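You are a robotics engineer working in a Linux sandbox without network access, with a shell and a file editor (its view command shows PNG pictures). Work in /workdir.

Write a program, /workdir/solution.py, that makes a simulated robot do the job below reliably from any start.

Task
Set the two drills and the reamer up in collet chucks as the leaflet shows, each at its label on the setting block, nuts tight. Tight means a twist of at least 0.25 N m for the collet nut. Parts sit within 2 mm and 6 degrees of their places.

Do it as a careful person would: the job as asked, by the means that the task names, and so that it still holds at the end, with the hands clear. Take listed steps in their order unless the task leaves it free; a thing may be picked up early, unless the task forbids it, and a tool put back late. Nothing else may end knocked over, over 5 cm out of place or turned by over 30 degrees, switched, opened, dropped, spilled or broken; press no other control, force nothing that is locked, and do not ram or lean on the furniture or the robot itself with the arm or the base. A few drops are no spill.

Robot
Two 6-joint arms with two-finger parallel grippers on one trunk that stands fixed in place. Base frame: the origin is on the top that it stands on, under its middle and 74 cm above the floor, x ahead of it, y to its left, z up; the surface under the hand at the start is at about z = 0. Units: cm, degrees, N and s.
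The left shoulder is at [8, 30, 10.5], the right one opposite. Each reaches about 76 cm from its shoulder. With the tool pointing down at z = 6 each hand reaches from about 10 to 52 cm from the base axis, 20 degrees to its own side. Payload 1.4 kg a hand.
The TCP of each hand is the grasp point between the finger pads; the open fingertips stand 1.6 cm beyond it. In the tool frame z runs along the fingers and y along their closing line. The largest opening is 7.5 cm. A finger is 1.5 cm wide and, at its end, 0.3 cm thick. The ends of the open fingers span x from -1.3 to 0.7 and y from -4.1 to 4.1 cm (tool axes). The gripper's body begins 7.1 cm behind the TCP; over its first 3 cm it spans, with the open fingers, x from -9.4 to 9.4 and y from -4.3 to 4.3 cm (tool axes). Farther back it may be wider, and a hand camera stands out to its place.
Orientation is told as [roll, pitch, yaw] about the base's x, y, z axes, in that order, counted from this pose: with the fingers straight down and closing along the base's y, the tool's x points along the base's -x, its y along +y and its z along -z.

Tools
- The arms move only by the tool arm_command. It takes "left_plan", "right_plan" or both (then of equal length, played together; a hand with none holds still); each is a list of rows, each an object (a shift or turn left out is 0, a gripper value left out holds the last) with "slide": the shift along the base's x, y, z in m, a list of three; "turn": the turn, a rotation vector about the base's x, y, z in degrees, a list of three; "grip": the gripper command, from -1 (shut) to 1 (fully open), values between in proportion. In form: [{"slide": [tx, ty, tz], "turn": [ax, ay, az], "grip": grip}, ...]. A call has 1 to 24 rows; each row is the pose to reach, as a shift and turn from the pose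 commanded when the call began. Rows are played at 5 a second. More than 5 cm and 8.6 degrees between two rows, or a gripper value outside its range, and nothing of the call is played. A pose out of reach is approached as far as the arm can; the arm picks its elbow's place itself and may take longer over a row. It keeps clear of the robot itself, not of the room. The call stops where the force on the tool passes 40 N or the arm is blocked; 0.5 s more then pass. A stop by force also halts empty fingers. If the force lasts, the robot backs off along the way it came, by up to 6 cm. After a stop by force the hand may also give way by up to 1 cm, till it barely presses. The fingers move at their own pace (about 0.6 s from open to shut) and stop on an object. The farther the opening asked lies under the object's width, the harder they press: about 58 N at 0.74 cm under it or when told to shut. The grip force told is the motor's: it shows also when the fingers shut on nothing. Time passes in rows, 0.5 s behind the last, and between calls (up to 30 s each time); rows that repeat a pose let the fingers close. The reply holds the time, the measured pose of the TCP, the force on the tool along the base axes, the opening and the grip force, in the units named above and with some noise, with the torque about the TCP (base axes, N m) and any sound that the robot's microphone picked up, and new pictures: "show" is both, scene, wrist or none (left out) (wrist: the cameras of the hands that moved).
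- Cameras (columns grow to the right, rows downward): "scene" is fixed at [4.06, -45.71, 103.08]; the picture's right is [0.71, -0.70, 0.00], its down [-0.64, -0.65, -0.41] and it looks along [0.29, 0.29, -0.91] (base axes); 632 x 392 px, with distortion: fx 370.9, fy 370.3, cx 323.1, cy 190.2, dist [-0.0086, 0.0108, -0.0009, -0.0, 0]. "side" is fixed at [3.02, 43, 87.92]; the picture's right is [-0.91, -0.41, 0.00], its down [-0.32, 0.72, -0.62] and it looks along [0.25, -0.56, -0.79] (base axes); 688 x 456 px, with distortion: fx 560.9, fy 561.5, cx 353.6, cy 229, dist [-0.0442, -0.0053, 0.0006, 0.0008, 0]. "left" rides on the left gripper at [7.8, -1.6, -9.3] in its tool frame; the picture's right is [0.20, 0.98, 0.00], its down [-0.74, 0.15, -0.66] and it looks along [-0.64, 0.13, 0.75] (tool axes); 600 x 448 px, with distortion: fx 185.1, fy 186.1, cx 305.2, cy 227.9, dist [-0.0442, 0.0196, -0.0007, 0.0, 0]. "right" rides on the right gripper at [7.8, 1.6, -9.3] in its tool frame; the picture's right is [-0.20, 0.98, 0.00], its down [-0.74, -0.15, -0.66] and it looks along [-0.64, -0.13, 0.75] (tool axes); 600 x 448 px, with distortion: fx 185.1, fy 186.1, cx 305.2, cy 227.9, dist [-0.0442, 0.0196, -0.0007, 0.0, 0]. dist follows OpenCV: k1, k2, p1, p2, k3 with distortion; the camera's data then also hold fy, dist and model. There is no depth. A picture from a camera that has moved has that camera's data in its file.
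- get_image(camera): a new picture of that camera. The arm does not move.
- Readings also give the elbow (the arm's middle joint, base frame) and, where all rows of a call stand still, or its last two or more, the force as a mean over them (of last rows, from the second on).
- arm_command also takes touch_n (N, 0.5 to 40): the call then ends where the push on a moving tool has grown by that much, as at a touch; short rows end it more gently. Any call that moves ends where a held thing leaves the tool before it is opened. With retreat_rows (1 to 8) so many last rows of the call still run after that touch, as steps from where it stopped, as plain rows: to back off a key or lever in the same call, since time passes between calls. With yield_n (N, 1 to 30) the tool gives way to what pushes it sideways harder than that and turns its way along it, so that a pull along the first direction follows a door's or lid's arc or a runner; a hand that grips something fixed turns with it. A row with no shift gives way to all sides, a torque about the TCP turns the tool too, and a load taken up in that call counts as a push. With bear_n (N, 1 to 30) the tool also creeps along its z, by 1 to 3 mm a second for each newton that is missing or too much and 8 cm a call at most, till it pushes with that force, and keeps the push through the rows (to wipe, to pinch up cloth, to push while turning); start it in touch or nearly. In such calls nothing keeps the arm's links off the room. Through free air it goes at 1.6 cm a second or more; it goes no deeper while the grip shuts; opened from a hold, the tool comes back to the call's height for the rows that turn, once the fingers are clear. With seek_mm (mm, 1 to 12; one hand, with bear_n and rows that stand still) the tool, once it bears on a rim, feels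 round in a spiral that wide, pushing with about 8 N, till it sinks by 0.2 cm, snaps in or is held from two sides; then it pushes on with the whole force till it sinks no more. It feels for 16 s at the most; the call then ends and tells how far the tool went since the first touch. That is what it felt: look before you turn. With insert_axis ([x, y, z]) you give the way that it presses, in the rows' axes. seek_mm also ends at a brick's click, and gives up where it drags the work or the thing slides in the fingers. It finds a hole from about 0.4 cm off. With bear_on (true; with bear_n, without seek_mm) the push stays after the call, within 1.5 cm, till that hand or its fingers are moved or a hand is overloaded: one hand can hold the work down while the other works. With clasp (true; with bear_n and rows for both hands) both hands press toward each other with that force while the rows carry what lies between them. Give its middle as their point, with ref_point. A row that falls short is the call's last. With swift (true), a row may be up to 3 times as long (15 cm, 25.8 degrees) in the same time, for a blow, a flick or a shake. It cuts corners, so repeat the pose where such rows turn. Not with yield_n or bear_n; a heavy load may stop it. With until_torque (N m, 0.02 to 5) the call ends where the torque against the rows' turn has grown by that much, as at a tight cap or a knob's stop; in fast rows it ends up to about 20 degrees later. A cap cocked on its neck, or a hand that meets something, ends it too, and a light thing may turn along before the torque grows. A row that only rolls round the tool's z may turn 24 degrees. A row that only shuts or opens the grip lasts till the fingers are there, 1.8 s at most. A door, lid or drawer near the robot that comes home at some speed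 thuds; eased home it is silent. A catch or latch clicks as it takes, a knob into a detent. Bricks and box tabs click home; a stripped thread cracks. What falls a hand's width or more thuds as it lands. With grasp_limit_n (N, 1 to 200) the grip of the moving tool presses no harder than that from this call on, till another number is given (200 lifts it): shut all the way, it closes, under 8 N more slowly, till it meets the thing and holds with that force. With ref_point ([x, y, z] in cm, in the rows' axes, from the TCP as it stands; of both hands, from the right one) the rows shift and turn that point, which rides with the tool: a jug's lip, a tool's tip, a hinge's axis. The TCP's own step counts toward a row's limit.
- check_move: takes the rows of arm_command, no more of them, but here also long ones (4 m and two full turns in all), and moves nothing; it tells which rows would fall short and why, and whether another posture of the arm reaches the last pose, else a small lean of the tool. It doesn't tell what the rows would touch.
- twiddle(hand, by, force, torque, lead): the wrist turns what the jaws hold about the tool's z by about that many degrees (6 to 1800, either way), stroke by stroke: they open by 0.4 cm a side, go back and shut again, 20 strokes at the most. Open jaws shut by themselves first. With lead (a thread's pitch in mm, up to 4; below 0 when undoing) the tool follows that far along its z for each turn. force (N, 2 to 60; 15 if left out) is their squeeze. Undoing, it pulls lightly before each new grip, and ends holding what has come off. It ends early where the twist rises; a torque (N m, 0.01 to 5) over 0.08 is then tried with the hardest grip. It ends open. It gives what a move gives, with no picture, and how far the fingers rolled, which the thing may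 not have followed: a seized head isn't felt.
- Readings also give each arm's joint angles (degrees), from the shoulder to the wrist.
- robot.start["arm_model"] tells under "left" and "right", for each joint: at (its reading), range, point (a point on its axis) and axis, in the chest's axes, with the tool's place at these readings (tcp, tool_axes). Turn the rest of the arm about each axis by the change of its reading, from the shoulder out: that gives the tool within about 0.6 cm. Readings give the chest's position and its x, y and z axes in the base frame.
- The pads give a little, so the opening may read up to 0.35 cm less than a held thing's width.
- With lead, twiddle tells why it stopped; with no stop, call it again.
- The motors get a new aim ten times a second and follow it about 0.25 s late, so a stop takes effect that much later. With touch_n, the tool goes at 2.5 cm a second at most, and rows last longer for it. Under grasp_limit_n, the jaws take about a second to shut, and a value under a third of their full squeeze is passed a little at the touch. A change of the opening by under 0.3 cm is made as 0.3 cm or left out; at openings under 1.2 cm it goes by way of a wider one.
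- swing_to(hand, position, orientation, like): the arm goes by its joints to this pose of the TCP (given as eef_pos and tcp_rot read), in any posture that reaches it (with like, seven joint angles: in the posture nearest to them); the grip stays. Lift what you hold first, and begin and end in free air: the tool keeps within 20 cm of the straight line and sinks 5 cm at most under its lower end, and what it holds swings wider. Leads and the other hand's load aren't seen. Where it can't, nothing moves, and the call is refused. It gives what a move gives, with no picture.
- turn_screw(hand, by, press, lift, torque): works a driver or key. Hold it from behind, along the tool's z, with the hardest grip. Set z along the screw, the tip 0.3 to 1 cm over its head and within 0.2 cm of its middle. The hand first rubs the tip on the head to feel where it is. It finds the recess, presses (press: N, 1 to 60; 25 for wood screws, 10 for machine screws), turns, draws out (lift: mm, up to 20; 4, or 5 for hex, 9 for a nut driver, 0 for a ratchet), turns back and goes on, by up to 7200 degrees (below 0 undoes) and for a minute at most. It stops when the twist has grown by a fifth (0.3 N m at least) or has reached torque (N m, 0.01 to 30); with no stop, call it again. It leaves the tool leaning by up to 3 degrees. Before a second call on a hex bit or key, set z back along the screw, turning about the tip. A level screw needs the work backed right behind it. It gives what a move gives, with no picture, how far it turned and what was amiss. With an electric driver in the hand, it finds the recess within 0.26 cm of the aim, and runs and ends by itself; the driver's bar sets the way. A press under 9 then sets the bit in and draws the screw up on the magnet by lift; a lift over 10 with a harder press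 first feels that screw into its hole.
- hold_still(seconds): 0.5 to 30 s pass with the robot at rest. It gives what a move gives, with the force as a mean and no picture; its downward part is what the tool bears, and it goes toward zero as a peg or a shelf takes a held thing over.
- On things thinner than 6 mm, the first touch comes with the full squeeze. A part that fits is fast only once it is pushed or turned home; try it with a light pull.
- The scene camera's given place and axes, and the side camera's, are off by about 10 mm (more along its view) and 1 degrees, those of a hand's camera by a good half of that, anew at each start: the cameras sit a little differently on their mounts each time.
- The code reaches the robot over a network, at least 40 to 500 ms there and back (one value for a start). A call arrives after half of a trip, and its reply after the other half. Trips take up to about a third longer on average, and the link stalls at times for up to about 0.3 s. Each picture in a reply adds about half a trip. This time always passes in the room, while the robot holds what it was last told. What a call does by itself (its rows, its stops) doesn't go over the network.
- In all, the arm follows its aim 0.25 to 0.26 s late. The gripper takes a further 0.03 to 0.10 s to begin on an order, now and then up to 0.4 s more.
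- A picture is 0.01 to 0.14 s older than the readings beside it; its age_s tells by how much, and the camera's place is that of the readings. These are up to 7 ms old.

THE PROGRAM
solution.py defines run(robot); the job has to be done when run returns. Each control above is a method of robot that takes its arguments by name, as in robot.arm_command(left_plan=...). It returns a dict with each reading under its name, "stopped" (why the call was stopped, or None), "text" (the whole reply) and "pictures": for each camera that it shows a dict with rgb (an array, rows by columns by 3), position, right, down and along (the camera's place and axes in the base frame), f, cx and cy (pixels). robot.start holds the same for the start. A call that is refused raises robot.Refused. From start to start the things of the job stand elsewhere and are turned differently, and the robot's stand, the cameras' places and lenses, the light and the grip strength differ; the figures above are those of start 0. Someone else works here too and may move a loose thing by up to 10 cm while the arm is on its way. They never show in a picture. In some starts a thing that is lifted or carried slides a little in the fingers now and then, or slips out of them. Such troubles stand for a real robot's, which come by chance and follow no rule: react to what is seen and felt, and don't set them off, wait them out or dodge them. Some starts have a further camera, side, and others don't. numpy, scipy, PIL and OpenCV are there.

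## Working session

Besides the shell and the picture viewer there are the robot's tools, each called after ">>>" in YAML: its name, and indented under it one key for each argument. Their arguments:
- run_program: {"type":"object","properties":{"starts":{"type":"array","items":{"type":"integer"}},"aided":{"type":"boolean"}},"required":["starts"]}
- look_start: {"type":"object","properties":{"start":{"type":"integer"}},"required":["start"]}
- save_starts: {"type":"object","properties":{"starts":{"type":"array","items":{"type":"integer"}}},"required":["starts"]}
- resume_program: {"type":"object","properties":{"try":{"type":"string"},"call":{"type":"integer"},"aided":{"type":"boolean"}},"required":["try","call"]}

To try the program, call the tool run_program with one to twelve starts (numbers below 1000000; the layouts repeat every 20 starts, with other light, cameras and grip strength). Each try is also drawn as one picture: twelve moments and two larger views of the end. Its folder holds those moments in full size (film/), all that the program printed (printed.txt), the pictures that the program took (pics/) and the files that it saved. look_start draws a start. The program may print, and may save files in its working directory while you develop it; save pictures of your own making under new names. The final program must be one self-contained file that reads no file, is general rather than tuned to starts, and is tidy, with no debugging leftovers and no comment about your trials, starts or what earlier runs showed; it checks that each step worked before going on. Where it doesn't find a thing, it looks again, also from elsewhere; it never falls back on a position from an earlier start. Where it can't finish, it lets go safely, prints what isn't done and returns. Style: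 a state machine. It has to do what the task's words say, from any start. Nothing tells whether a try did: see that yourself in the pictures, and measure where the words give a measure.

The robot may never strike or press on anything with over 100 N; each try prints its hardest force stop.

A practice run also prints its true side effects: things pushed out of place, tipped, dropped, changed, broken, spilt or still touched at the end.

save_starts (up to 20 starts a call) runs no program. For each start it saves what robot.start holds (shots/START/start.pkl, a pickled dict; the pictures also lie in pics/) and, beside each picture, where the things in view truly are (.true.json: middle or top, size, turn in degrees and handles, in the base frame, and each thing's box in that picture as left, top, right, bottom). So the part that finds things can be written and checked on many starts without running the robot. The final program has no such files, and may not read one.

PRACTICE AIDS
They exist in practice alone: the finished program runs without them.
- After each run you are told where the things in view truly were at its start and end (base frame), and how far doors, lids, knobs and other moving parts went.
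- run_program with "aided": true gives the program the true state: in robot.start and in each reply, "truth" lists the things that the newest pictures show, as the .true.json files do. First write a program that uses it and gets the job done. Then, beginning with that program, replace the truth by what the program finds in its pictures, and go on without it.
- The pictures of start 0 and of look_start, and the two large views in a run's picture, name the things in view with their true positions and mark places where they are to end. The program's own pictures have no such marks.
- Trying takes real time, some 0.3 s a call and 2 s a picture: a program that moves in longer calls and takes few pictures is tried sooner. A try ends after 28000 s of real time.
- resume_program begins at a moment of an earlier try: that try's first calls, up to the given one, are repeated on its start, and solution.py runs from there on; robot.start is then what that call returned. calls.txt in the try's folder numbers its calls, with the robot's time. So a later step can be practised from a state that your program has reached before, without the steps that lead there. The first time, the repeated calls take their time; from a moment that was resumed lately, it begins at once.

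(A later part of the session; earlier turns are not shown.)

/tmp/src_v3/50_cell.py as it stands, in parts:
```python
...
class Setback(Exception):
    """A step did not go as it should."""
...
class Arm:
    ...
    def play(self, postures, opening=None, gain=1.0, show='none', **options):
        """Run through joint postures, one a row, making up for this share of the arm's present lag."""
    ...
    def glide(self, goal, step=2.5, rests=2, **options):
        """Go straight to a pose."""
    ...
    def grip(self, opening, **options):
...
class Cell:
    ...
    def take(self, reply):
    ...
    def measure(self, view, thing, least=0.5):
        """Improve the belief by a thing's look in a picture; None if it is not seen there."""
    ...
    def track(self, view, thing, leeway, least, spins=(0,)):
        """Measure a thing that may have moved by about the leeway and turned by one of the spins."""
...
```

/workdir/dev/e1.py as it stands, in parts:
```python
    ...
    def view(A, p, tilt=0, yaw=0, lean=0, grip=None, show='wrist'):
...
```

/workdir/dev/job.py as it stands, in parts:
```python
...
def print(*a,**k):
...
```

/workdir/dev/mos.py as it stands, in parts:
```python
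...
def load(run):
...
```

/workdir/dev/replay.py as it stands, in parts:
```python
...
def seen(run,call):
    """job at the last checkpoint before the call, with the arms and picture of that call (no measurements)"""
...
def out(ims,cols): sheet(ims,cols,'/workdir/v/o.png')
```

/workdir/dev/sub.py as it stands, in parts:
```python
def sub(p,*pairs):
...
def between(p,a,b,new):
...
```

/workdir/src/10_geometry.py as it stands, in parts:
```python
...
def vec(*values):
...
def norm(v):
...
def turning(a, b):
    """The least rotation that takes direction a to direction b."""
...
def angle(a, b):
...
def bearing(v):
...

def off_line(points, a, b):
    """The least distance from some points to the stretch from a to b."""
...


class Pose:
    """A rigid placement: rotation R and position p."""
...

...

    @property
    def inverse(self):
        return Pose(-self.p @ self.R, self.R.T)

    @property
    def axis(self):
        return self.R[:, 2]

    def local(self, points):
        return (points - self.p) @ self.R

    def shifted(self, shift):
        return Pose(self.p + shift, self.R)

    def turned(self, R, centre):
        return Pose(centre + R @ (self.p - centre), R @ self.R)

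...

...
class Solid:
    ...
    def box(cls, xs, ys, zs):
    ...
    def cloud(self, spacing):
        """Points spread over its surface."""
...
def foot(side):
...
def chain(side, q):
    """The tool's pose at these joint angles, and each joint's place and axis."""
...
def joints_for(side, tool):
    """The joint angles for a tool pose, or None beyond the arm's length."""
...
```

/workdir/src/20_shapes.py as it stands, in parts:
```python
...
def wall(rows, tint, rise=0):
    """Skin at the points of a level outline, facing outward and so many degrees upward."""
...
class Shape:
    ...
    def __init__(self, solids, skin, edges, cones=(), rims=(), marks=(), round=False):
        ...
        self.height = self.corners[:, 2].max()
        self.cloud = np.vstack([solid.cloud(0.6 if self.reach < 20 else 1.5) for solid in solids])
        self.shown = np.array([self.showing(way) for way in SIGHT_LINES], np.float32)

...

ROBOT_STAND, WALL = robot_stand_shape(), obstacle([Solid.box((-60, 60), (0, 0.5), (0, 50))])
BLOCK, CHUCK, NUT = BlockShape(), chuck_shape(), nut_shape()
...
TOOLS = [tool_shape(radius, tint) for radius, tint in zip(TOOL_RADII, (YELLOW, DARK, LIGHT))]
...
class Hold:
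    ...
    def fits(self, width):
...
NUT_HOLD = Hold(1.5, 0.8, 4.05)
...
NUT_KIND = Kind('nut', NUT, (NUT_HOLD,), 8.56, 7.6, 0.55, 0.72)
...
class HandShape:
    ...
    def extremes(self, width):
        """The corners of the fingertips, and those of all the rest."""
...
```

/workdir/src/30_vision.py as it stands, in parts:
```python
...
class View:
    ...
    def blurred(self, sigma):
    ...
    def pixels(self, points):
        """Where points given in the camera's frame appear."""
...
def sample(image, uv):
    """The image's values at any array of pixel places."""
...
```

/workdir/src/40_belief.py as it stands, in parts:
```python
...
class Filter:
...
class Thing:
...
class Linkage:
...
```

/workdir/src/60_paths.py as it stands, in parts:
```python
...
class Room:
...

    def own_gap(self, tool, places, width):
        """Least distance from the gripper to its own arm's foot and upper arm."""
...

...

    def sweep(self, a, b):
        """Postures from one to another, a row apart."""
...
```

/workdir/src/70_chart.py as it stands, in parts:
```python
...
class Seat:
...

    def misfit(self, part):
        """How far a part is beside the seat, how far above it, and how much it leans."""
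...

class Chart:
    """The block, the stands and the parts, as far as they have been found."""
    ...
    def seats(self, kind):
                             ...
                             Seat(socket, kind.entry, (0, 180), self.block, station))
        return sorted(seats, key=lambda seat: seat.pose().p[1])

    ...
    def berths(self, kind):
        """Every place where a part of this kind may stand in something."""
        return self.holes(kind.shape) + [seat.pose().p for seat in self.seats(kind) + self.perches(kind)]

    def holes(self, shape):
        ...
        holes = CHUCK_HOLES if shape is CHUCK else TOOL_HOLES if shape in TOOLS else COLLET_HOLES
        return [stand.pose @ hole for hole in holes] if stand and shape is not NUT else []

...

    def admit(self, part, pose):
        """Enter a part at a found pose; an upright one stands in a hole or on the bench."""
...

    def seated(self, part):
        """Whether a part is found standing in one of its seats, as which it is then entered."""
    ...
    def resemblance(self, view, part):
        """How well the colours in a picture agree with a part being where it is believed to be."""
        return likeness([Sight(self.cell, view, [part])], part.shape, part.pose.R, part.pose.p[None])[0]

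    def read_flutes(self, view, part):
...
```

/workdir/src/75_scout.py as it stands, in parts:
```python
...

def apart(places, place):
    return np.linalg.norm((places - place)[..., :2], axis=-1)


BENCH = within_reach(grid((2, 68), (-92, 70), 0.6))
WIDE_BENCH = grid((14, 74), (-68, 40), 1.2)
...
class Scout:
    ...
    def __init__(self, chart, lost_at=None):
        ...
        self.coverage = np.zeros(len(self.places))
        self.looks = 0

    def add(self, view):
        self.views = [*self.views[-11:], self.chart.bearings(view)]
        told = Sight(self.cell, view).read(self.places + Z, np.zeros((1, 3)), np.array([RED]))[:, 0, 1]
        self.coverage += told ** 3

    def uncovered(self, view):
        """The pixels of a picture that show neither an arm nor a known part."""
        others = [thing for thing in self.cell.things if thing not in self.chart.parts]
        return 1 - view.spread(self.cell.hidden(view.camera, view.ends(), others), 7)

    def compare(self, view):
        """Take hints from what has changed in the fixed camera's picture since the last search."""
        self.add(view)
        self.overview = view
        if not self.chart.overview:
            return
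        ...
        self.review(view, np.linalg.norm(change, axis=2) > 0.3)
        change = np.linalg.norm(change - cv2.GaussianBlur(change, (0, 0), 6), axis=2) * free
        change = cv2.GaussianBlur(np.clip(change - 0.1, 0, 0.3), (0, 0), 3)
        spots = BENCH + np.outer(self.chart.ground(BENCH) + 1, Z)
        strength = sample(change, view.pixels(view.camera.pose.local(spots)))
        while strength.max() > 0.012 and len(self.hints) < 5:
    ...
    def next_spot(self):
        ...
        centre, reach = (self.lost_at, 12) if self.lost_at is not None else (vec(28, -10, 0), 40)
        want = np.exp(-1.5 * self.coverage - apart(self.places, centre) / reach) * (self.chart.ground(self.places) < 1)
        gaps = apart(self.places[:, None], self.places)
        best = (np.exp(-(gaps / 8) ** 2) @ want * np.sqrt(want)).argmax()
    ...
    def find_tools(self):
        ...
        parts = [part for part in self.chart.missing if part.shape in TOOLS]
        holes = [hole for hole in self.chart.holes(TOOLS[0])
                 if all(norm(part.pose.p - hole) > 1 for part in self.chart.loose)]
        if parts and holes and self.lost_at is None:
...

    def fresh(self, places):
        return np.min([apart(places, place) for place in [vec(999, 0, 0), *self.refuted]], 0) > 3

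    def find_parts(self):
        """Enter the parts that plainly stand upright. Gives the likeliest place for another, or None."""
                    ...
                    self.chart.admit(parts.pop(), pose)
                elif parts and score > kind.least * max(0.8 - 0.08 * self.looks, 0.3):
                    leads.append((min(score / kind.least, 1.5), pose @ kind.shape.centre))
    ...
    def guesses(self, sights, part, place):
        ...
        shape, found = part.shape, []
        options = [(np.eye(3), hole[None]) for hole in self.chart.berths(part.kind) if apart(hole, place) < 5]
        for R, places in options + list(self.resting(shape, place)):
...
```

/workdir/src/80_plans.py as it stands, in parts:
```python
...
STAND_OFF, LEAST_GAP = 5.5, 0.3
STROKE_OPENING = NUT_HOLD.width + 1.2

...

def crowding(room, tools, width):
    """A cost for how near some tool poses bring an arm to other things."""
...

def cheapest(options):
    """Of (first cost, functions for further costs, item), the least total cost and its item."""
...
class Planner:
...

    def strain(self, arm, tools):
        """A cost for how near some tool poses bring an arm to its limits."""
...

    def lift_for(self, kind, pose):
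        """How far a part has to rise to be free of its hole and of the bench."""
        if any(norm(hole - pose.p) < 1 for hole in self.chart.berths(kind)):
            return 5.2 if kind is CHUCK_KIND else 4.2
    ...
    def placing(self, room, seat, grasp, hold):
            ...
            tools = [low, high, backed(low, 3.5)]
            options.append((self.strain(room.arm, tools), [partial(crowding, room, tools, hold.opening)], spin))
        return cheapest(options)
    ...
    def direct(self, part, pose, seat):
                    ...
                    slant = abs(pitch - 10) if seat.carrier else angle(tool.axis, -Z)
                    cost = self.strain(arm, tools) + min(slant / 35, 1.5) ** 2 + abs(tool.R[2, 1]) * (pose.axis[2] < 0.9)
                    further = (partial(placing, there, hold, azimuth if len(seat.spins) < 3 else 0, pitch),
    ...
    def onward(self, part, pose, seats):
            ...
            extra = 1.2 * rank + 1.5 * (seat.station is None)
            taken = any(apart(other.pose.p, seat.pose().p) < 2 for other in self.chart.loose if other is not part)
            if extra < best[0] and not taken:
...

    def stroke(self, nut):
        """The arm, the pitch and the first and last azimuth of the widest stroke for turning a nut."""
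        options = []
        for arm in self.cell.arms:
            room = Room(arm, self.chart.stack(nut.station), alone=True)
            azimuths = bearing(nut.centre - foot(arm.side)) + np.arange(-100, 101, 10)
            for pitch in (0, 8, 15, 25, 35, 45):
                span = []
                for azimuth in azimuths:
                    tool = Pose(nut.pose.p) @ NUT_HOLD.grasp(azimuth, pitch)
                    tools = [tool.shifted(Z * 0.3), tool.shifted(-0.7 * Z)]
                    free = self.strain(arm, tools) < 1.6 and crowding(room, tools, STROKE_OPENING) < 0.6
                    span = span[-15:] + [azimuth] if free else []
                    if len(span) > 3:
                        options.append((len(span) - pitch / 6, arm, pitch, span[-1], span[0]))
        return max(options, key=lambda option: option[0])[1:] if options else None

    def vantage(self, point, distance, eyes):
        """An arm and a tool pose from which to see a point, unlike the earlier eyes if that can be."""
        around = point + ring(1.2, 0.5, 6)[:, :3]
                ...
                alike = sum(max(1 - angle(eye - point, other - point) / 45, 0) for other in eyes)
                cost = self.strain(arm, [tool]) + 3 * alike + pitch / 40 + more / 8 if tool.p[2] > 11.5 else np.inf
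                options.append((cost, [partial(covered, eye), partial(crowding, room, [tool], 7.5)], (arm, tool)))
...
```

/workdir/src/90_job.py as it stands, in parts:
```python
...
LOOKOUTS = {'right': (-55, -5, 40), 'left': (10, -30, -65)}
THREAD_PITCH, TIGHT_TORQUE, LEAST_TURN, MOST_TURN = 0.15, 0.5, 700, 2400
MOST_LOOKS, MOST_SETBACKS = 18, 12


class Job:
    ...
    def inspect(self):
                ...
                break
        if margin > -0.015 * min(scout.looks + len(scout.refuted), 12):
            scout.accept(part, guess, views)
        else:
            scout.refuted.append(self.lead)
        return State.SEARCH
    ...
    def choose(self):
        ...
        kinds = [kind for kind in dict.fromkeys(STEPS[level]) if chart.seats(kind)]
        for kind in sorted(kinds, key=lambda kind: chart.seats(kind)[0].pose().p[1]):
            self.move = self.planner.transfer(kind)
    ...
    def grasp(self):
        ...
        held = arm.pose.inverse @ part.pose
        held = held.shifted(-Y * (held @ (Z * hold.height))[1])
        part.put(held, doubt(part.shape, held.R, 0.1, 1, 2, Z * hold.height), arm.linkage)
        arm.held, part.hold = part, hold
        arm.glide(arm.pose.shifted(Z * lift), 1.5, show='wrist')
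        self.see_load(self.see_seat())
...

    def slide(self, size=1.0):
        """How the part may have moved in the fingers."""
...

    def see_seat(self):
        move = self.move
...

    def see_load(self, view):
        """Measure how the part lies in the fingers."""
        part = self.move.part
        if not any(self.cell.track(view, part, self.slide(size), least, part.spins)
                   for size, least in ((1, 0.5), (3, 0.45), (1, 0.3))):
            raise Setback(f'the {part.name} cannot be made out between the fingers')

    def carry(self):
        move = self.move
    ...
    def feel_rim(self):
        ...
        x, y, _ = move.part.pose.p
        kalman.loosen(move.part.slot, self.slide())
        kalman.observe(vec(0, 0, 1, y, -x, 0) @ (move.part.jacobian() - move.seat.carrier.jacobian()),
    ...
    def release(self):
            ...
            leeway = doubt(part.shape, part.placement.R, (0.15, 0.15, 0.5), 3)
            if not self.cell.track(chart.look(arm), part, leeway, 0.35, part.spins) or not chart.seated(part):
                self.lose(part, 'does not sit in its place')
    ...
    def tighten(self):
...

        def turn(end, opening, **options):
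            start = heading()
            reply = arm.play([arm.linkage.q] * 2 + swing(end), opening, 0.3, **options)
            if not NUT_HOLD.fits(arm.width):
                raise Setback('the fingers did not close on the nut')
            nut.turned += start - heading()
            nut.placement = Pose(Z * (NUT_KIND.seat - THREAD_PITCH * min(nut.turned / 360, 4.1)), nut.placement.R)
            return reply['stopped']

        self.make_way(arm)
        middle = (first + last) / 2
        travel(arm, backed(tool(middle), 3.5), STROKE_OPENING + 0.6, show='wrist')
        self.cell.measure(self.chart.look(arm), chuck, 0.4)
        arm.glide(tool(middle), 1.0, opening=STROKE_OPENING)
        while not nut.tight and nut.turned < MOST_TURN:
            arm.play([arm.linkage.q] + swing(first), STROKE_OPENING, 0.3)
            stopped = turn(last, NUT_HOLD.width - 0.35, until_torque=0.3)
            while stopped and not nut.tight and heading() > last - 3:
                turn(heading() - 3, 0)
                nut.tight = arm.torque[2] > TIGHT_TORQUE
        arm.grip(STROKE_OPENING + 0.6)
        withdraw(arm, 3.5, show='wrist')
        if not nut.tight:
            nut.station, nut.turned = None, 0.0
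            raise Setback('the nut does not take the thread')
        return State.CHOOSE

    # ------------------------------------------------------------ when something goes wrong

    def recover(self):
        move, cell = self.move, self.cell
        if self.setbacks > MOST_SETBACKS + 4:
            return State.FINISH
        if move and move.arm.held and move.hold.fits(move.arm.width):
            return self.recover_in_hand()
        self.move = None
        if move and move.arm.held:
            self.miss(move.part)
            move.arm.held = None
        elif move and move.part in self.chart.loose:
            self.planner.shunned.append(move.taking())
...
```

```bash
cd /workdir && cat dev/lib.py dev/drops.py dev/p2.py dev/x.py
```

```text
# loads src/*.py into this namespace + debug helpers
import os; os.environ['OPENBLAS_NUM_THREADS']='1'
import glob as _g, sys, pickle, time
for _f in sorted(_g.glob('/workdir/src/*.py')):
    exec(compile(open(_f).read(), _f, 'exec'))
sys.path.insert(0,'/workdir/dev')
from mos import load, sheet
np.set_printoptions(precision=2, suppress=True, linewidth=200)
class Fake:
    def __init__(self, start): self.start = start
def overlay(cell, view, things, k=2, crop=None, pad=25):
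    im = np.clip(view.image*1.25,0,255).astype(np.uint8)[:, :, ::-1]
    allu=[]
    pts=[]
    for t in things:
        P = view.camera.pose.inverse @ t.pose
        e = t.shape.outline(P.local(np.zeros(3)))
        e = e[view.frames(P @ e[:, :3])]
        if not len(e): continue
        h = cell.hidden(view.camera, t.pose @ e[:, :3], [t])
        for s in getattr(t.shape,'solids',[]): h |= s.hides(P.local(np.zeros(3)), e[:, :3], -0.07)
        u = view.pixels(P @ e[~h, :3]); pts.append(u)
        u2 = view.pixels(P @ (e[~h, :3]+0.01*e[~h,3:6])); 
        if crop is t: allu.append(view.pixels(P @ e[:, :3]))
    x0=y0=0
    if allu:
        a=np.vstack(allu); c=(a.min(0)+a.max(0))/2; r=(a.max(0)-a.min(0)).max()/2+pad
        x0,y0=(c-r).astype(int); n=int(2*r)
        im=cv2.copyMakeBorder(im,400,400,400,400,0)[y0+400:y0+400+n,x0+400:x0+400+n]
        k=k/n
    im = cv2.resize(im, None, fx=k, fy=k, interpolation=cv2.INTER_CUBIC)
    for u in pts:
        for x, y in u: cv2.circle(im, (int(((x-x0+.5)*k-.5)*8), int(((y-y0+.5)*k-.5)*8)), 9, (0,255,0), -1, cv2.LINE_AA, 3)
    return im
def label(im,s):
    cv2.putText(im,s,(3,14),0,0.45,(0,0,0),3); cv2.putText(im,s,(3,14),0,0.45,(0,255,255),1); return im
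SHAPES={'collet chuck':CHUCK,'collet nut':NUT,'large collet':COLLETS[0],'small collet':COLLETS[1],'medium collet':COLLETS[2],'spot drill':TOOLS[0],'twist drill':TOOLS[1],'reamer':TOOLS[2],'chuck stand':CHUCK_STAND,'drill stand':TOOL_STAND,'leaflet':LEAFLET}
def truth_of(log):
    T={}
    for n,k,o in log:
        for t in o.get('truth',[]): T[(t['name'],tuple(t['centre']))]=t
    return list(T.values())
def true_pose(t):
    s=SHAPES[t['name']]
    return Pose(np.array(t['centre'])-Z*(s.height/2 if s is not NUT else 1.3), about(Z,t['yaw']))
exec(open('/workdir/dev/replay.py').read())
import re
def cases():
    out=[]
    for s in (3,6,12,14,18,19):
        run='018_start%d'%s
        for l in open('/workdir/runs/%s/notes.txt'%run):
            m=re.match(r'\[(\d+)\] DROP (\d+) .* from \[(.*?)\]',l)
            if m: d=int(m[1]); frm=np.array(m[3].split(),float)
            m=re.match(r'\[(\d+)\] SEEN (\d+) (.*) \[(.*)\] (\S+) (\S+)',l)
            if m: out.append(dict(run=run,drop=d,frm=frm,call=int(m[1]),i=int(m[2]),name=m[3],c=np.array(eval(m[4])),yaw=float(m[5]),tilt=float(m[6])))
    return out
def case_views(c,first=None,upto=None):
    """job at the SEEN checkpoint with scout.views rebuilt from the log"""
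    job,rp=at(c['run'],upto or c['call']); L=rp.L; cell=job.cell; views=[]
    now=cell.posture
    for i in range(c['drop']-1,(upto or c['call'])+1):
        o=L[i][2]
        if o.get('pictures'):
            j=i
            while 'left_eef_pos' not in L[j][2]: j-=1
            cell.take(dict(L[j][2],pictures=None)); cell.take(dict(o)); v=list(cell.views.values())[0]
            job.chart.bearings(v); views.append(v)
    job.scout.views=views
    return job
def crop(job,view,point,r,n=150):
    p=view.camera.pose.local(point); uv=view.pixels(p); h=int(r*view.focal[0]/p[2])
    im=np.clip(view.image*1.3,0,255).astype(np.uint8)[:,:,::-1]
    x,y=uv.astype(int)
    im=cv2.copyMakeBorder(im,400,400,400,400,0)[y+400-h:y+400+h,x+400-h:x+400+h]
    return cv2.resize(im,(n,n),interpolation=cv2.INTER_CUBIC)
exec(open('/workdir/dev/lib.py').read())
W=pickle.load(open('/workdir/dev/worlds.pkl','rb'))
def build(n):
    st=pickle.load(open(f'/workdir/shots/{n}/start.pkl','rb')); job=Job(Fake(st)); ch=job.chart; cell=job.cell
    for name,p,R in W[n]:
        if name in ('block','chuck stand','drill stand','leaflet'): ch.fixed[SHAPES.get(name,BLOCK)]=cell.add(name,SHAPES.get(name,BLOCK),Pose(p,R),np.zeros(6))
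        else:
            part=[q for q in ch.parts if q.shape is SHAPES[name] and q not in cell.things][0]; part.put(Pose(p,R),np.zeros(6)); cell.things.append(part)
    return job
def describe(job,m):
    arm=m.arm; a=m.taking(); q=arm.linkage.joints_for(a); pl=job.planner
    m.part.put(m.grasp.inverse,np.zeros(6),arm.linkage); arm.held=m.part; m.spin=pl.spin(m)
    b=m.placing(0); q2=arm.linkage.joints_for(b)
    pitch=np.degrees(np.arctan2(-m.grasp.R[2,0],-m.grasp.R[2,2]))
    arm.held=None; m.part.put(m.seat.pose(m.spin),np.zeros(6)); m.part.station=m.seat.station
    if m.seat.carrier: m.part.put(m.seat.carrier.pose.inverse@m.part.pose,np.zeros(6),m.seat.carrier)
    return '%s%s %s%.0f(%.0f,%.0f)'%(m.part.name[:2]+('F' if m.hold.width==4.6 else ''),('P' if m.seat.carrier else 'R') if m.seat.station is None else m.seat.station,arm.name[0],pitch,slack(q),slack(q2))
def plan(job,n,until=None):
    out=[]
    for i in range(n):
        try: s=job.choose()
        except Setback as e: out.append('FAIL '+str(e)); break
        if s is State.FINISH: break
        if s is State.TIGHTEN:
            nut=job.chart.slack_nuts[0]; p=job.planner.stroke(nut); out.append('T(%s%d,%d)'%(p[0].name[0],p[1],p[2]-p[3]) if p else 'TFAIL'); nut.tight=True
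        else: out.append(describe(job,job.move))
    return out
if __name__=='__main__':
  for n in map(int,sys.argv[1:]):
    job=build(n); t0=time.time(); out=plan(job,int(os.environ.get("N",22)))
    print(n,'%.0fs'%(time.time()-t0),' '.join(out),flush=True)
exec(open('/workdir/dev/replay.py').read())
ims=[]
for run,a,b in (('019_start101',9,92),('019_start108',9,154),('019_start105',9,51)):
    L=load(run)
    b=next(i for i in range(b-2,b+9) if 'scene' in (L[i][2].get('pictures') or {})); 
    job=seen(run,a); e=job.cell.views['scene']; job=seen(run,b); v=job.cell.views['scene']
    ch=np.log((v.blurred(0.9)+8)/(e.blurred(0.9)+8)); ch-=cv2.GaussianBlur(ch,(0,0),6)
    lum=ch.mean(2); chroma=np.linalg.norm(ch-lum[...,None],axis=2)
    c=(slice(30,330),slice(150,450))
    ims+=[np.clip(x.image*1.3,0,255).astype(np.uint8)[c][:,:,::-1] for x in (e,v)]+[np.clip(np.dstack([x]*3),0,255).astype(np.uint8)[c] for x in (128+lum*200,chroma*800)]
out(ims,4)
```

```bash
cd /workdir && cat > dev/x.py <<'E'
exec(open('/workdir/dev/replay.py').read())
ims=[]
def scene(run,i):
    L=load(run); job=seen(run,i); job.cell.take(dict(pictures=L[i][2]['pictures'])); return job.cell.views['scene']
for run in ('019_start101','019_start108','019_start105'):
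    L=load(run); idx=[i for i in range(1,len(L)) if 'scene' in (L[i][2].get('pictures') or {})]; print(run,idx)
    e,v=scene(run,idx[0]),scene(run,idx[1])
    ch=np.log((v.blurred(0.9)+8)/(e.blurred(0.9)+8)); ch-=cv2.GaussianBlur(ch,(0,0),6)
    lum=ch.mean(2); chroma=np.linalg.norm(ch-lum[...,None],axis=2)
    c=(slice(30,330),slice(150,450))
    ims+=[np.clip(x.image*1.3,0,255).astype(np.uint8)[c][:,:,::-1] for x in (e,v)]+[np.clip(np.dstack([x]*3),0,255).astype(np.uint8)[c] for x in (128+lum*200,chroma*800)]
out(ims,4)
E
python3 dev/x.py; grep -h 'hints\|accept\|!!' runs/019_start10[158]/notes.txt | cut -c1-250
```

```text
019_start101 [9, 92]
019_start108 [9, 154]
019_start105 [9, 50, 73, 125]
[9]   hints []
[86] !! grasp: the reamer is not where it was
[92]   hints [array([45.2, 26.8,  1. ]), array([49.4, 10. ,  1. ]), array([16.4, 31.6,  1. ]), array([ 32.6 , -14.6 ,   5.84]), array([42.2,  0.4,  1. ])]
[99]   accept reamer [ 44.69 -43.19   5.53] yaw -0.0 tilt 0.2 true-est [-0.19  0.39  0.17] yaw -71.0 tilt 0 0.0
[9]   hints []
[13]   accept chuck [22.52  4.61  1.98] yaw -94.4 tilt 90.3 true-est [-0.92  0.29  0.12] yaw 85.0 tilt 90 0.0
[46] !! carry: the chuck has slipped out of the fingers
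[50]   hints [array([42.2, -5.6,  1. ]), array([  2. , -87.2,   1. ]), array([ 44.6, -15.2,   1. ]), array([39.2, -0.2,  1. ]), array([23.6,  1.6,  1. ])]
[54]   accept chuck [41.09 -5.52  2.27] yaw -167.2 tilt 89.1 true-est [-0.69  0.12  0.13] yaw 10.0 tilt 90 0.0
[66] !! release: the chuck does not sit in its place
[73]   hints [array([ 27.8, -22.4,   5.8]), array([53.6,  8.2,  1. ]), array([  5.6, -82.4,   1. ])]
[77]   accept chuck [ 26.75 -23.09   5.29] yaw 59.7 tilt 0.3 true-est [-0.75  0.09  0.01] yaw 88.0 tilt 0 0.0
[108] !! insert: the right arm cannot reach along its way
[121] !! grasp: the chuck has slipped out of the fingers
[125]   hints [array([ 27.8, -14.6,   5.8]), array([43.4, -6.8,  1. ]), array([37.4, -2.6,  1. ])]
[129]   accept chuck [ 26.53 -14.54   6.1 ] yaw 13.0 tilt 0.0 true-est [-0.53  0.04 -0.1 ] yaw 12.0 tilt 0 0.0
[148] !! grasp: the hand does not get to the medium collet
[156] !! grasp: the hand does not get to the medium collet
[164] !! grasp: the hand does not get to the medium collet
[171] !! grasp: the hand does not get to the medium collet
[178] !! grasp: the hand does not get to the medium collet
[185] !! grasp: the hand does not get to the medium collet
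[193] !! grasp: the hand does not get to the medium collet
[9]   hints []
[148] !! approach: the large collet is not where it was
[154]   hints [array([ 33.8, -39.2,   1. ]), array([59. , 13.6,  1. ]), array([39.8,  9.4,  1. ]), array([ 26.6, -32. ,   1. ]), array([36.8, -6.2,  1. ])]
[156]   accept large collet [ 33.09 -38.64   1.75] yaw 0.0 tilt 0.1 true-est [-0.09 -0.76  0.05] yaw -153.0 tilt 0 0.0
[164]   accept small collet [ 40.36 -59.24   1.75] yaw 0.0 tilt 0.0 true-est [-0.46 -0.76  0.05] yaw -97.0 tilt 0 0.0
```

View /workdir/v/o.png

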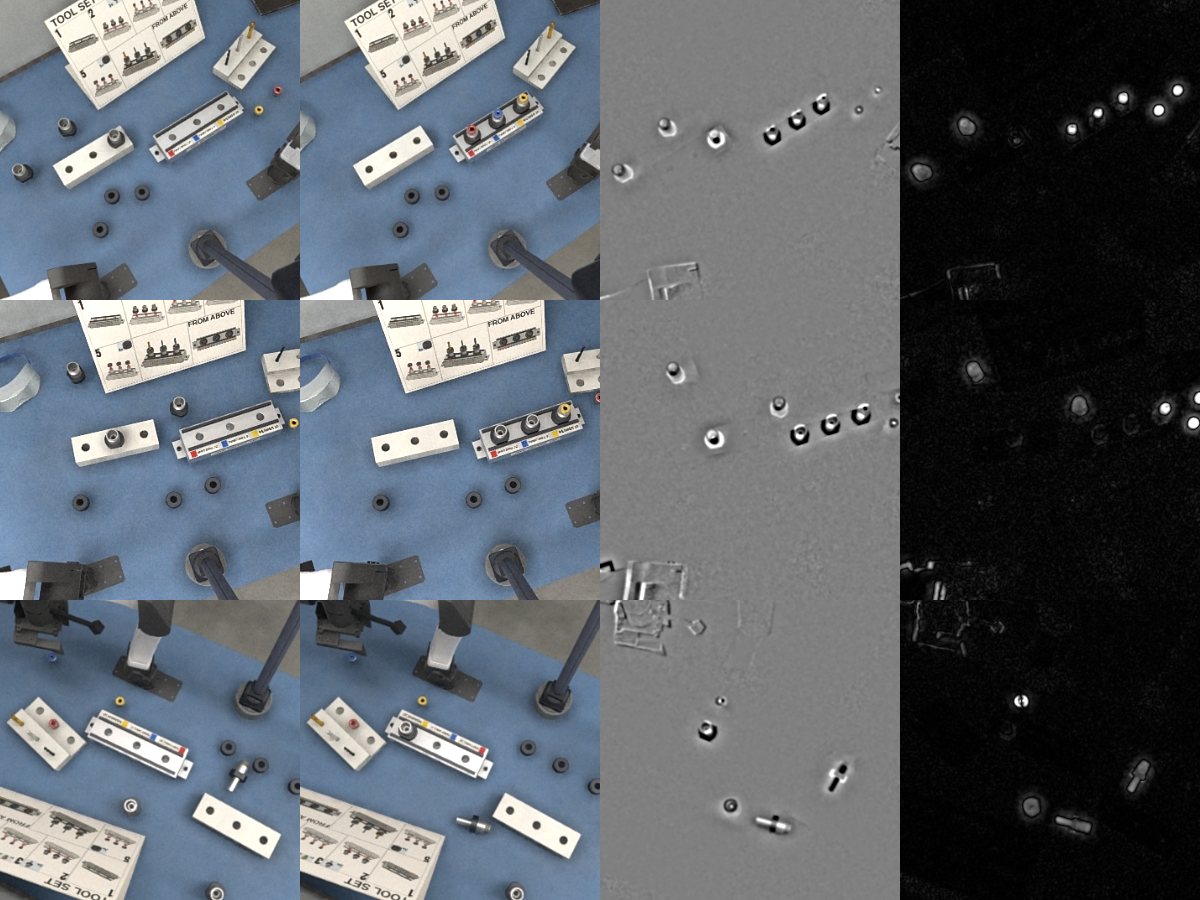

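```bash
cd /workdir && cp -r src /tmp/src_019 && cat > /tmp/ed.py <<'E'
import sys; sys.path.insert(0,'/workdir/dev')
from sub import *
sub('20_shapes.py',
 ("self.cloud = np.vstack([solid.cloud(0.6 if self.reach < 20 else 1.5) for solid in solids])",
  "self.cloud = np.vstack([solid.cloud(np.interp(self.reach, (20, 25, 130), (0.6, 1.5, 2.5))) for solid in solids])"),
 ("Solid.box((-60, 60), (0, 0.5), (0, 50))","Solid.box((-130, 130), (0, 0.5), (0, 50))"))
sub('10_geometry.py',
 ('''def off_line(''','''def apart(places, place):
    return np.linalg.norm((places - place)[..., :2], axis=-1)


def off_line('''))
between('60_paths.py','    def own_gap(','    def sweep(','''    def own_gaps(self, q, width):
        """How far the gripper is from its own arm's foot, and from its upper arm."""
        tool, places, _ = chain(self.arm.side, q)
        corners = tool @ np.vstack(self.arm.hand.shape.extremes(width))
        return off_line(corners, places[0], places[0] + 8 * Z) - 6.2, off_line(corners, *places[1:3]) - 3.3

    def gap(self, q, width):
        tool, places, _ = self.arm.linkage.solve(q)
        load = self.load_gap(self.load.shape, tool @ self.load.placement) if self.load else 5
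        return min(self.hand_gap(tool, width), self.link_gap(tool, places), *self.own_gaps(q, width), load)

''')
# ---- chart
between('70_chart.py','    def misfit(self, part):','class Chart:','''    @property
    def place(self):
        return self.pose().p

    def misfit(self, part):
        """How far a part is beside the seat, how far above it, and how much it leans."""
        seat, pose = self.pose(), part.pose
        return apart(pose.p, seat.p), (pose.p - seat.p)[2], angle(pose.axis, seat.axis)

    def holds(self, part):
        aside, above, lean = self.misfit(part)
        return aside < 0.7 and abs(above) < (1.2 if part.shape in TOOLS else 0.4) and lean < 7


''')
sub('70_chart.py',("key=lambda seat: seat.pose().p[1])","key=lambda seat: seat.place[1])"),
 ("return self.holes(kind.shape) + [seat.pose().p for seat in self.seats(kind) + self.perches(kind)]",
  "return self.holes(kind.shape) + self.seats(kind) + self.perches(kind)"),
 ("return [stand.pose @ hole for hole in holes] if stand and shape is not NUT else []",
  "return [Seat(Pose(hole), carrier=stand) for hole in holes] if stand and shape is not NUT else []"))
between('70_chart.py','    def admit(self, part, pose):','    def seated(','''    def handy(self, places, radius):
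        """Which places lie within a radius of the block and on this side of the wall."""
        walls = [thing.pose.local(places)[..., 1] < -1 for thing in self.cell.things if thing.shape is WALL]
        return np.all([apart(places, self.block.centre) < radius, *walls], 0)

    def admit(self, part, pose):
        """Enter a part at a found pose; an upright one stands in a hole or on the bench."""
        shape, upright = part.shape, pose.axis[2] > 0.99
        lean = vec(1, 1, 0) * (2 if shape is CHUCK or shape in TOOLS else 0.2)
        berth = min((berth for berth in self.berths(part.kind) if apart(berth.place, pose.p) < 1.6),
                    key=lambda berth: norm(berth.place - pose.p), default=None)
        if upright and berth:
            R = berth.carrier.pose.R.T @ pose.R
            part.put(Pose(berth.placement.p, R), doubt(shape, R, (0.12, 0.12, 0.03), lean, 12, Z), berth.carrier)
        elif upright and pose.p[2] < 0.5:
            part.put(Pose(pose.p * (1, 1, 0), pose.R), doubt(shape, pose.R, (0.5, 0.5, 0.03), lean, 12))
        else:
            rise, tilt = (0.15 if shape is CHUCK else 0.06, 2) if at_rest(shape, pose) else (0.4, 8)
            part.put(pose, doubt(shape, pose.R, (0.5, 0.5, rise), (tilt, tilt, 8), 12))
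        if part not in self.cell.things:
            self.cell.things.append(part)

    def settle(self, part, seat):
        """Enter a part as standing in a seat; a perched chuck keeps its spin."""
        placement = seat.placement
        if seat.station is None:
            R = seat.carrier.pose.R.T @ part.pose.R
            placement = Pose(placement.p, turning(R[:, 2], Z) @ R)
        part.put(placement, doubt(part.shape, placement.R, (0.08, 0.08, 0.03), 0.5, 2), seat.carrier)
        part.station = seat.station

''')
sub('70_chart.py',
 ("        return likeness([Sight(self.cell, view, [part])], part.shape, part.pose.R, part.pose.p[None])[0]\n",
  "        score = likeness([Sight(self.cell, view, [part])], part.shape, part.pose.R, part.pose.p[None])[0]\n"
  "        return max(score, 0) if part.shape in TOOLS else score\n"),
 ('''"""How well the colours in a picture agree with a part being where it is believed to be."""''',
  '''"""How well the colours in a picture agree with a part's believed place; a tool may mirror any colour."""'''))
# ---- scout
sub('75_scout.py',
 ('''def apart(places, place):
    return np.linalg.norm((places - place)[..., :2], axis=-1)


''',''),
 ("self.views = [*self.views[-11:], self.chart.bearings(view)]","self.views = [*self.views[:9], *self.views[9:][-5:], self.chart.bearings(view)]"),
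 ('''        self.looks = 0

''','''        self.looks = 0

    @property
    def lenience(self):
        """How far a rating may fall short; it grows as the search goes on."""
        return 0.015 * np.clip(self.looks + len(self.refuted) - 4, 0, 10)

    def handy(self, places):
        """Which places are worth searching; their ring widens with every look."""
        return self.chart.handy(places, 53 + 2 * self.looks) if self.chart.block else True

    def fresh(self, places):
        """Which of these have not been looked at in vain."""
        refuted = [apart(places, place) > 3 for place, margin in self.refuted if margin <= -self.lenience]
        return np.all([self.handy(places), *refuted], 0)

'''),
 ('''        change = np.linalg.norm(change - cv2.GaussianBlur(change, (0, 0), 6), axis=2) * free
''','''        change = np.minimum(detail(change), 1.5 * detail(np.log(view.blurred(0.9) + 8))) * free
'''),
 ("strength = sample(change, view.pixels(view.camera.pose.local(spots)))","strength = sample(change, view.pixels(view.camera.pose.local(spots))) * self.handy(spots)"),
 ('''BENCH = within_reach(''','''def detail(image):
    """How much each pixel stands out from its surroundings."""
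    return np.linalg.norm(image - cv2.GaussianBlur(image, (0, 0), 6), axis=2)


BENCH = within_reach('''),
 ("        want = np.exp(-1.5 * self.coverage - apart(self.places, centre) / reach) * (self.chart.ground(self.places) < 1)\n",
  "        want = np.exp(-1.5 * self.coverage - apart(self.places, centre) / reach)\n"
  "        want *= (self.chart.ground(self.places) < 1) & self.handy(self.places)\n"),
 ('''        holes = [hole for hole in self.chart.holes(TOOLS[0])
                 if all(norm(part.pose.p - hole) > 1 for part in self.chart.loose)]''',
  '''        holes = [hole.place for hole in self.chart.holes(TOOLS[0])
                 if all(norm(part.pose.p - hole.place) > 1 for part in self.chart.loose)]'''),
 ('''    def fresh(self, places):
        return np.min([apart(places, place) for place in [vec(999, 0, 0), *self.refuted]], 0) > 3

''',''),
 ("elif parts and score > kind.least * max(0.8 - 0.08 * self.looks, 0.3):",
  "elif parts and score > kind.least * np.clip(0.35 + 0.15 * (len(self.refuted) - self.looks), 0.25, 0.9):"),
 ("options = [(np.eye(3), hole[None]) for hole in self.chart.berths(part.kind) if apart(hole, place) < 5]",
  "options = [(np.eye(3), berth.place[None]) for berth in self.chart.berths(part.kind)\n                   if apart(berth.place, place) < 5]"),
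)
# ---- plans
between('80_plans.py','def crowding(','def cheapest(','''def strain(arm, tools):
    """A cost for how near some tool poses bring an arm to its limits."""
    postures = [arm.linkage.joints_for(tool) for tool in tools]
    least = min(map(slack, postures))
    if least < 2.5:
        return np.inf
    return 3 / least + 0.5 * (postures[0][5] / 100) ** 2 + 0.5 * ((postures[0][4] - 90) / 50) ** 2


def crowding(room, tools, width):
    """A cost for how near some tool poses bring an arm to other things and to its own foot."""
    postures = [room.arm.linkage.joints_for(tool) for tool in tools]
    gap = min(room.gap(q, width) for q in postures)
    if gap < LEAST_GAP:
        return np.inf
    return max(0.7 / gap - 0.35, 0) + 6 * max(2.2 - min(room.own_gaps(q, width)[0] for q in postures), 0)


''')
between('80_plans.py','    def strain(self','    def lift_for(','''    def shun(self, tool):
        return sum(2 * np.exp(-norm(np.divide(tool.gap(other), (4, 25))) ** 2) for other in self.shunned)

    def effort(self, arm, tools):
        cost = strain(arm, tools)
        return cost + self.shun(tools[0]) if cost < np.inf else cost

''')
sub('80_plans.py',
 ("if any(norm(hole - pose.p) < 1 for hole in self.chart.berths(kind)):","if any(norm(berth.place - pose.p) < 1 for berth in self.chart.berths(kind)):"),
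 ("options.append((self.strain(room.arm, tools),","options.append((self.effort(room.arm, tools),"),
 ("cost = self.strain(arm, tools) + min(","cost = self.effort(arm, tools) + min("),
 ("cost = self.strain(arm, [tool]) + 3","cost = self.effort(arm, [tool]) + 3"),
 ("apart(other.pose.p, seat.pose().p) < 2","apart(other.pose.p, seat.place) < 2"),
 ("STROKE_OPENING = NUT_HOLD.width + 1.2","STROKE_OPENING, STROKE_STAND_OFF = NUT_HOLD.width + 1.2, 2.5"))
between('80_plans.py','    def stroke(self, nut):','    def vantage(','''    def stroke(self, nut):
        """The arm, the pitch and the first and last azimuth of the widest stroke for turning a nut."""
        options, centre = [], Pose(nut.pose.p)
        for arm in self.cell.arms:
            room = Room(arm, self.chart.stack(nut.station), alone=True)
            azimuths = bearing(nut.centre - foot(arm.side)) + np.arange(-100, 101, 10)
            for pitch in (0, 8, 15, 25, 35, 45):
                span = []
                for azimuth in azimuths:
                    tools = [centre.shifted(Z * lift) @ NUT_HOLD.grasp(azimuth, pitch) for lift in (0.3, -0.7)]
                    free = strain(arm, tools) < 1.6 and crowding(room, tools, STROKE_OPENING) < 0.6
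                    span = span[-15:] + [azimuth] if free else []
                    if len(span) > 3:
                        middle = centre @ NUT_HOLD.grasp(np.mean(span), pitch)
                        cost = pitch / 6 - len(span) + 2 * self.effort(arm, [backed(middle, STROKE_STAND_OFF)])
                        options.append((cost, (), (arm, pitch, span[-1], span[0])))
        return cheapest(options)[1]

''')
# ---- job
sub('90_job.py',
 ('''        if margin > -0.015 * min(scout.looks + len(scout.refuted), 12):
            scout.accept(part, guess, views)
        else:
            scout.refuted.append(self.lead)''','''        if margin > -scout.lenience:
            scout.accept(part, guess, views)
        else:
            scout.refuted.append((self.lead, margin))'''),
 ("key=lambda kind: chart.seats(kind)[0].pose().p[1]","key=lambda kind: chart.seats(kind)[0].place[1]"),
 ('''        held = held.shifted(-Y * (held @ (Z * hold.height))[1])
        part.put(held, doubt(part.shape, held.R, 0.1, 1, 2, Z * hold.height), arm.linkage)
        arm.held, part.hold = part, hold
''','''        part.put(held.shifted(-Y * (held @ (Z * hold.height))[1]), np.zeros(6), arm.linkage)
        arm.held, part.hold = part, hold
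        self.cell.kalman.loosen(part.slot, self.slide(*GRIPPING))
'''),
 ("kalman.loosen(move.part.slot, self.slide())","kalman.loosen(move.part.slot, self.slide(*SLIDING))"),
 ("MOST_LOOKS, MOST_SETBACKS = 18, 12","MOST_LOOKS, MOST_SETBACKS = 18, 12\nGRIPPING, SLIDING, SLIPPING = (0.2, 0.08, 1), (0.12, 0.5, 2), (0.5, 1.0, 8)"),
 ('''            if not self.cell.track(chart.look(arm), part, leeway, 0.35, part.spins) or not chart.seated(part):''',
  '''            spins = part.spins if seat.station is None else (0,)
            if not self.cell.track(chart.look(arm), part, leeway, 0.35, spins) or not chart.seated(part):'''))
between('90_job.py','    def slide(self','    def see_seat(','''    def slide(self, level, down, tilt):
        """How the part may have moved between the pads: by so many cm level and down, and so many degrees."""
        part = self.move.part
        R = part.placement.R
        spread = doubt(part.shape, R, 0, (0.6, tilt, 0.6), 3, Z * part.hold.height)
        spread[:3, :3] = R.T @ np.diag((1, 0.2, 1)) @ self.move.arm.pose.R.T * (level, level, down)
        return spread

''')
between('90_job.py','    def see_load(','    def carry(','''    def see_load(self, view):
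        """Measure how the part lies in the fingers."""
        part = self.move.part
        trials = ((SLIDING, 0.5), (SLIPPING, 0.45), (SLIDING, 0.3))[self.setbacks_in_hand > 0:]
        if not any(self.cell.track(view, part, self.slide(*way), least, part.spins) for way, least in trials):
            raise Setback(f'the {part.name} cannot be made out between the fingers')

''')
between('90_job.py','        def turn(end, opening','    # ------------------------------------------------------------ when something','''        def turn(end, opening, **options):
            start = heading()
            reply = arm.play([arm.linkage.q] * 2 + swing(end), opening, 0.3, **options)
            if not NUT_HOLD.fits(arm.width):
                raise Setback('the fingers did not close on the nut')
            nut.turned += start - heading()
            sunk = THREAD_PITCH * np.clip(nut.turned, 0, FULL_TURN) / 360
            nut.placement = Pose(Z * (NUT_KIND.seat - sunk), nut.placement.R)
            return reply['stopped']

        def screw_on():
            while not nut.tight and nut.turned < MOST_TURN:
                arm.play([arm.linkage.q] + swing(first), STROKE_OPENING, 0.3)
                stopped = turn(last, NUT_HOLD.width - 0.35, until_torque=0.3)
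                while stopped and not nut.tight and heading() > last - 3:
                    turn(heading() - 3, 0)
                    nut.tight = arm.torque[2] > TIGHT_TORQUE

        def screw_off():
            nut.tight = False
            for _ in range(int((nut.turned + 90) / (first - last)) + 1):
                arm.play([arm.linkage.q] + swing(last), STROKE_OPENING, 0.3)
                turn(first, 0, until_torque=1.2)

        self.make_way(arm)
        middle = (first + last) / 2
        self.planner.shunned.append(backed(tool(middle), STROKE_STAND_OFF))
        travel(arm, backed(tool(middle), STROKE_STAND_OFF), STROKE_OPENING + 0.6, show='wrist')
        self.cell.measure(self.chart.look(arm), chuck, 0.4)
        arm.glide(tool(middle), 1.0, opening=STROKE_OPENING)
        screw_on()
        if nut.turned < FULL_TURN / 2:
            screw_off()
            screw_on()
        arm.grip(STROKE_OPENING + 0.6)
        withdraw(arm, 3.5, show='wrist')
        if not nut.tight:
            nut.station, nut.turned = None, 0.0
            raise Setback('the nut does not take the thread')
        return State.CHOOSE

''')
sub('90_job.py',("THREAD_PITCH, TIGHT_TORQUE, LEAST_TURN, MOST_TURN = 0.15, 0.5, 700, 2400","THREAD_PITCH, TIGHT_TORQUE, FULL_TURN, MOST_TURN = 0.15, 0.5, 1460, 2400"))
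E
python3 /tmp/ed.py && grep -n 'strain(\|own_gap\b\|\.refuted' src/*.py && time N=22 python3 dev/p2.py 2 5
```

```text
src/75_scout.py:22:        self.views, self.overview, self.hints, self.refuted = [], None, [], []
src/75_scout.py:30:        return 0.015 * np.clip(self.looks + len(self.refuted) - 4, 0, 10)
src/75_scout.py:38:        refuted = [apart(places, place) > 3 for place, margin in self.refuted if margin <= -self.lenience]
src/75_scout.py:144:                elif parts and score > kind.least * np.clip(0.35 + 0.15 * (len(self.refuted) - self.looks), 0.25, 0.9):
src/80_plans.py:19:def strain(arm, tools):
src/80_plans.py:88:        cost = strain(arm, tools)
src/80_plans.py:225:                    free = strain(arm, tools) < 1.6 and crowding(room, tools, STROKE_OPENING) < 0.6
src/90_job.py:80:        if self.lead is not None and len(scout.refuted) < MOST_LOOKS:
src/90_job.py:101:            scout.refuted.append((self.lead, margin))
2 5s ch2 r15(31,24) ch1 r25(16,40) ch0 r25(19,42) me2 r25(27,31) sm1 r25(17,37) la0 r25(13,41) re2 r45(13,42) tw1 r35(15,41) sp0 r60(18,34) nu2 r25(41,31) T(r15,90) nu1 r25(34,37) T(r15,120) nu0 r25(26,41) T(r15,150)
5 12s ch2 r15(32,27) ch1 l45(36,25) chFR r-90(28,30) ch0 r53(30,28) me2 l53(21,12) sm1 r15(47,27) la0 r15(45,29) re2 r25(44,29) tw1 r15(38,22) sp0 r15(35,24) nu2 r25(44,32) T(r0,140) nu1 r25(41,33) T(r15,120) nu0 r25(22,37) T(r0,150)
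real	0m20.341s
user	0m20.246s
sys	0m0.060s
```

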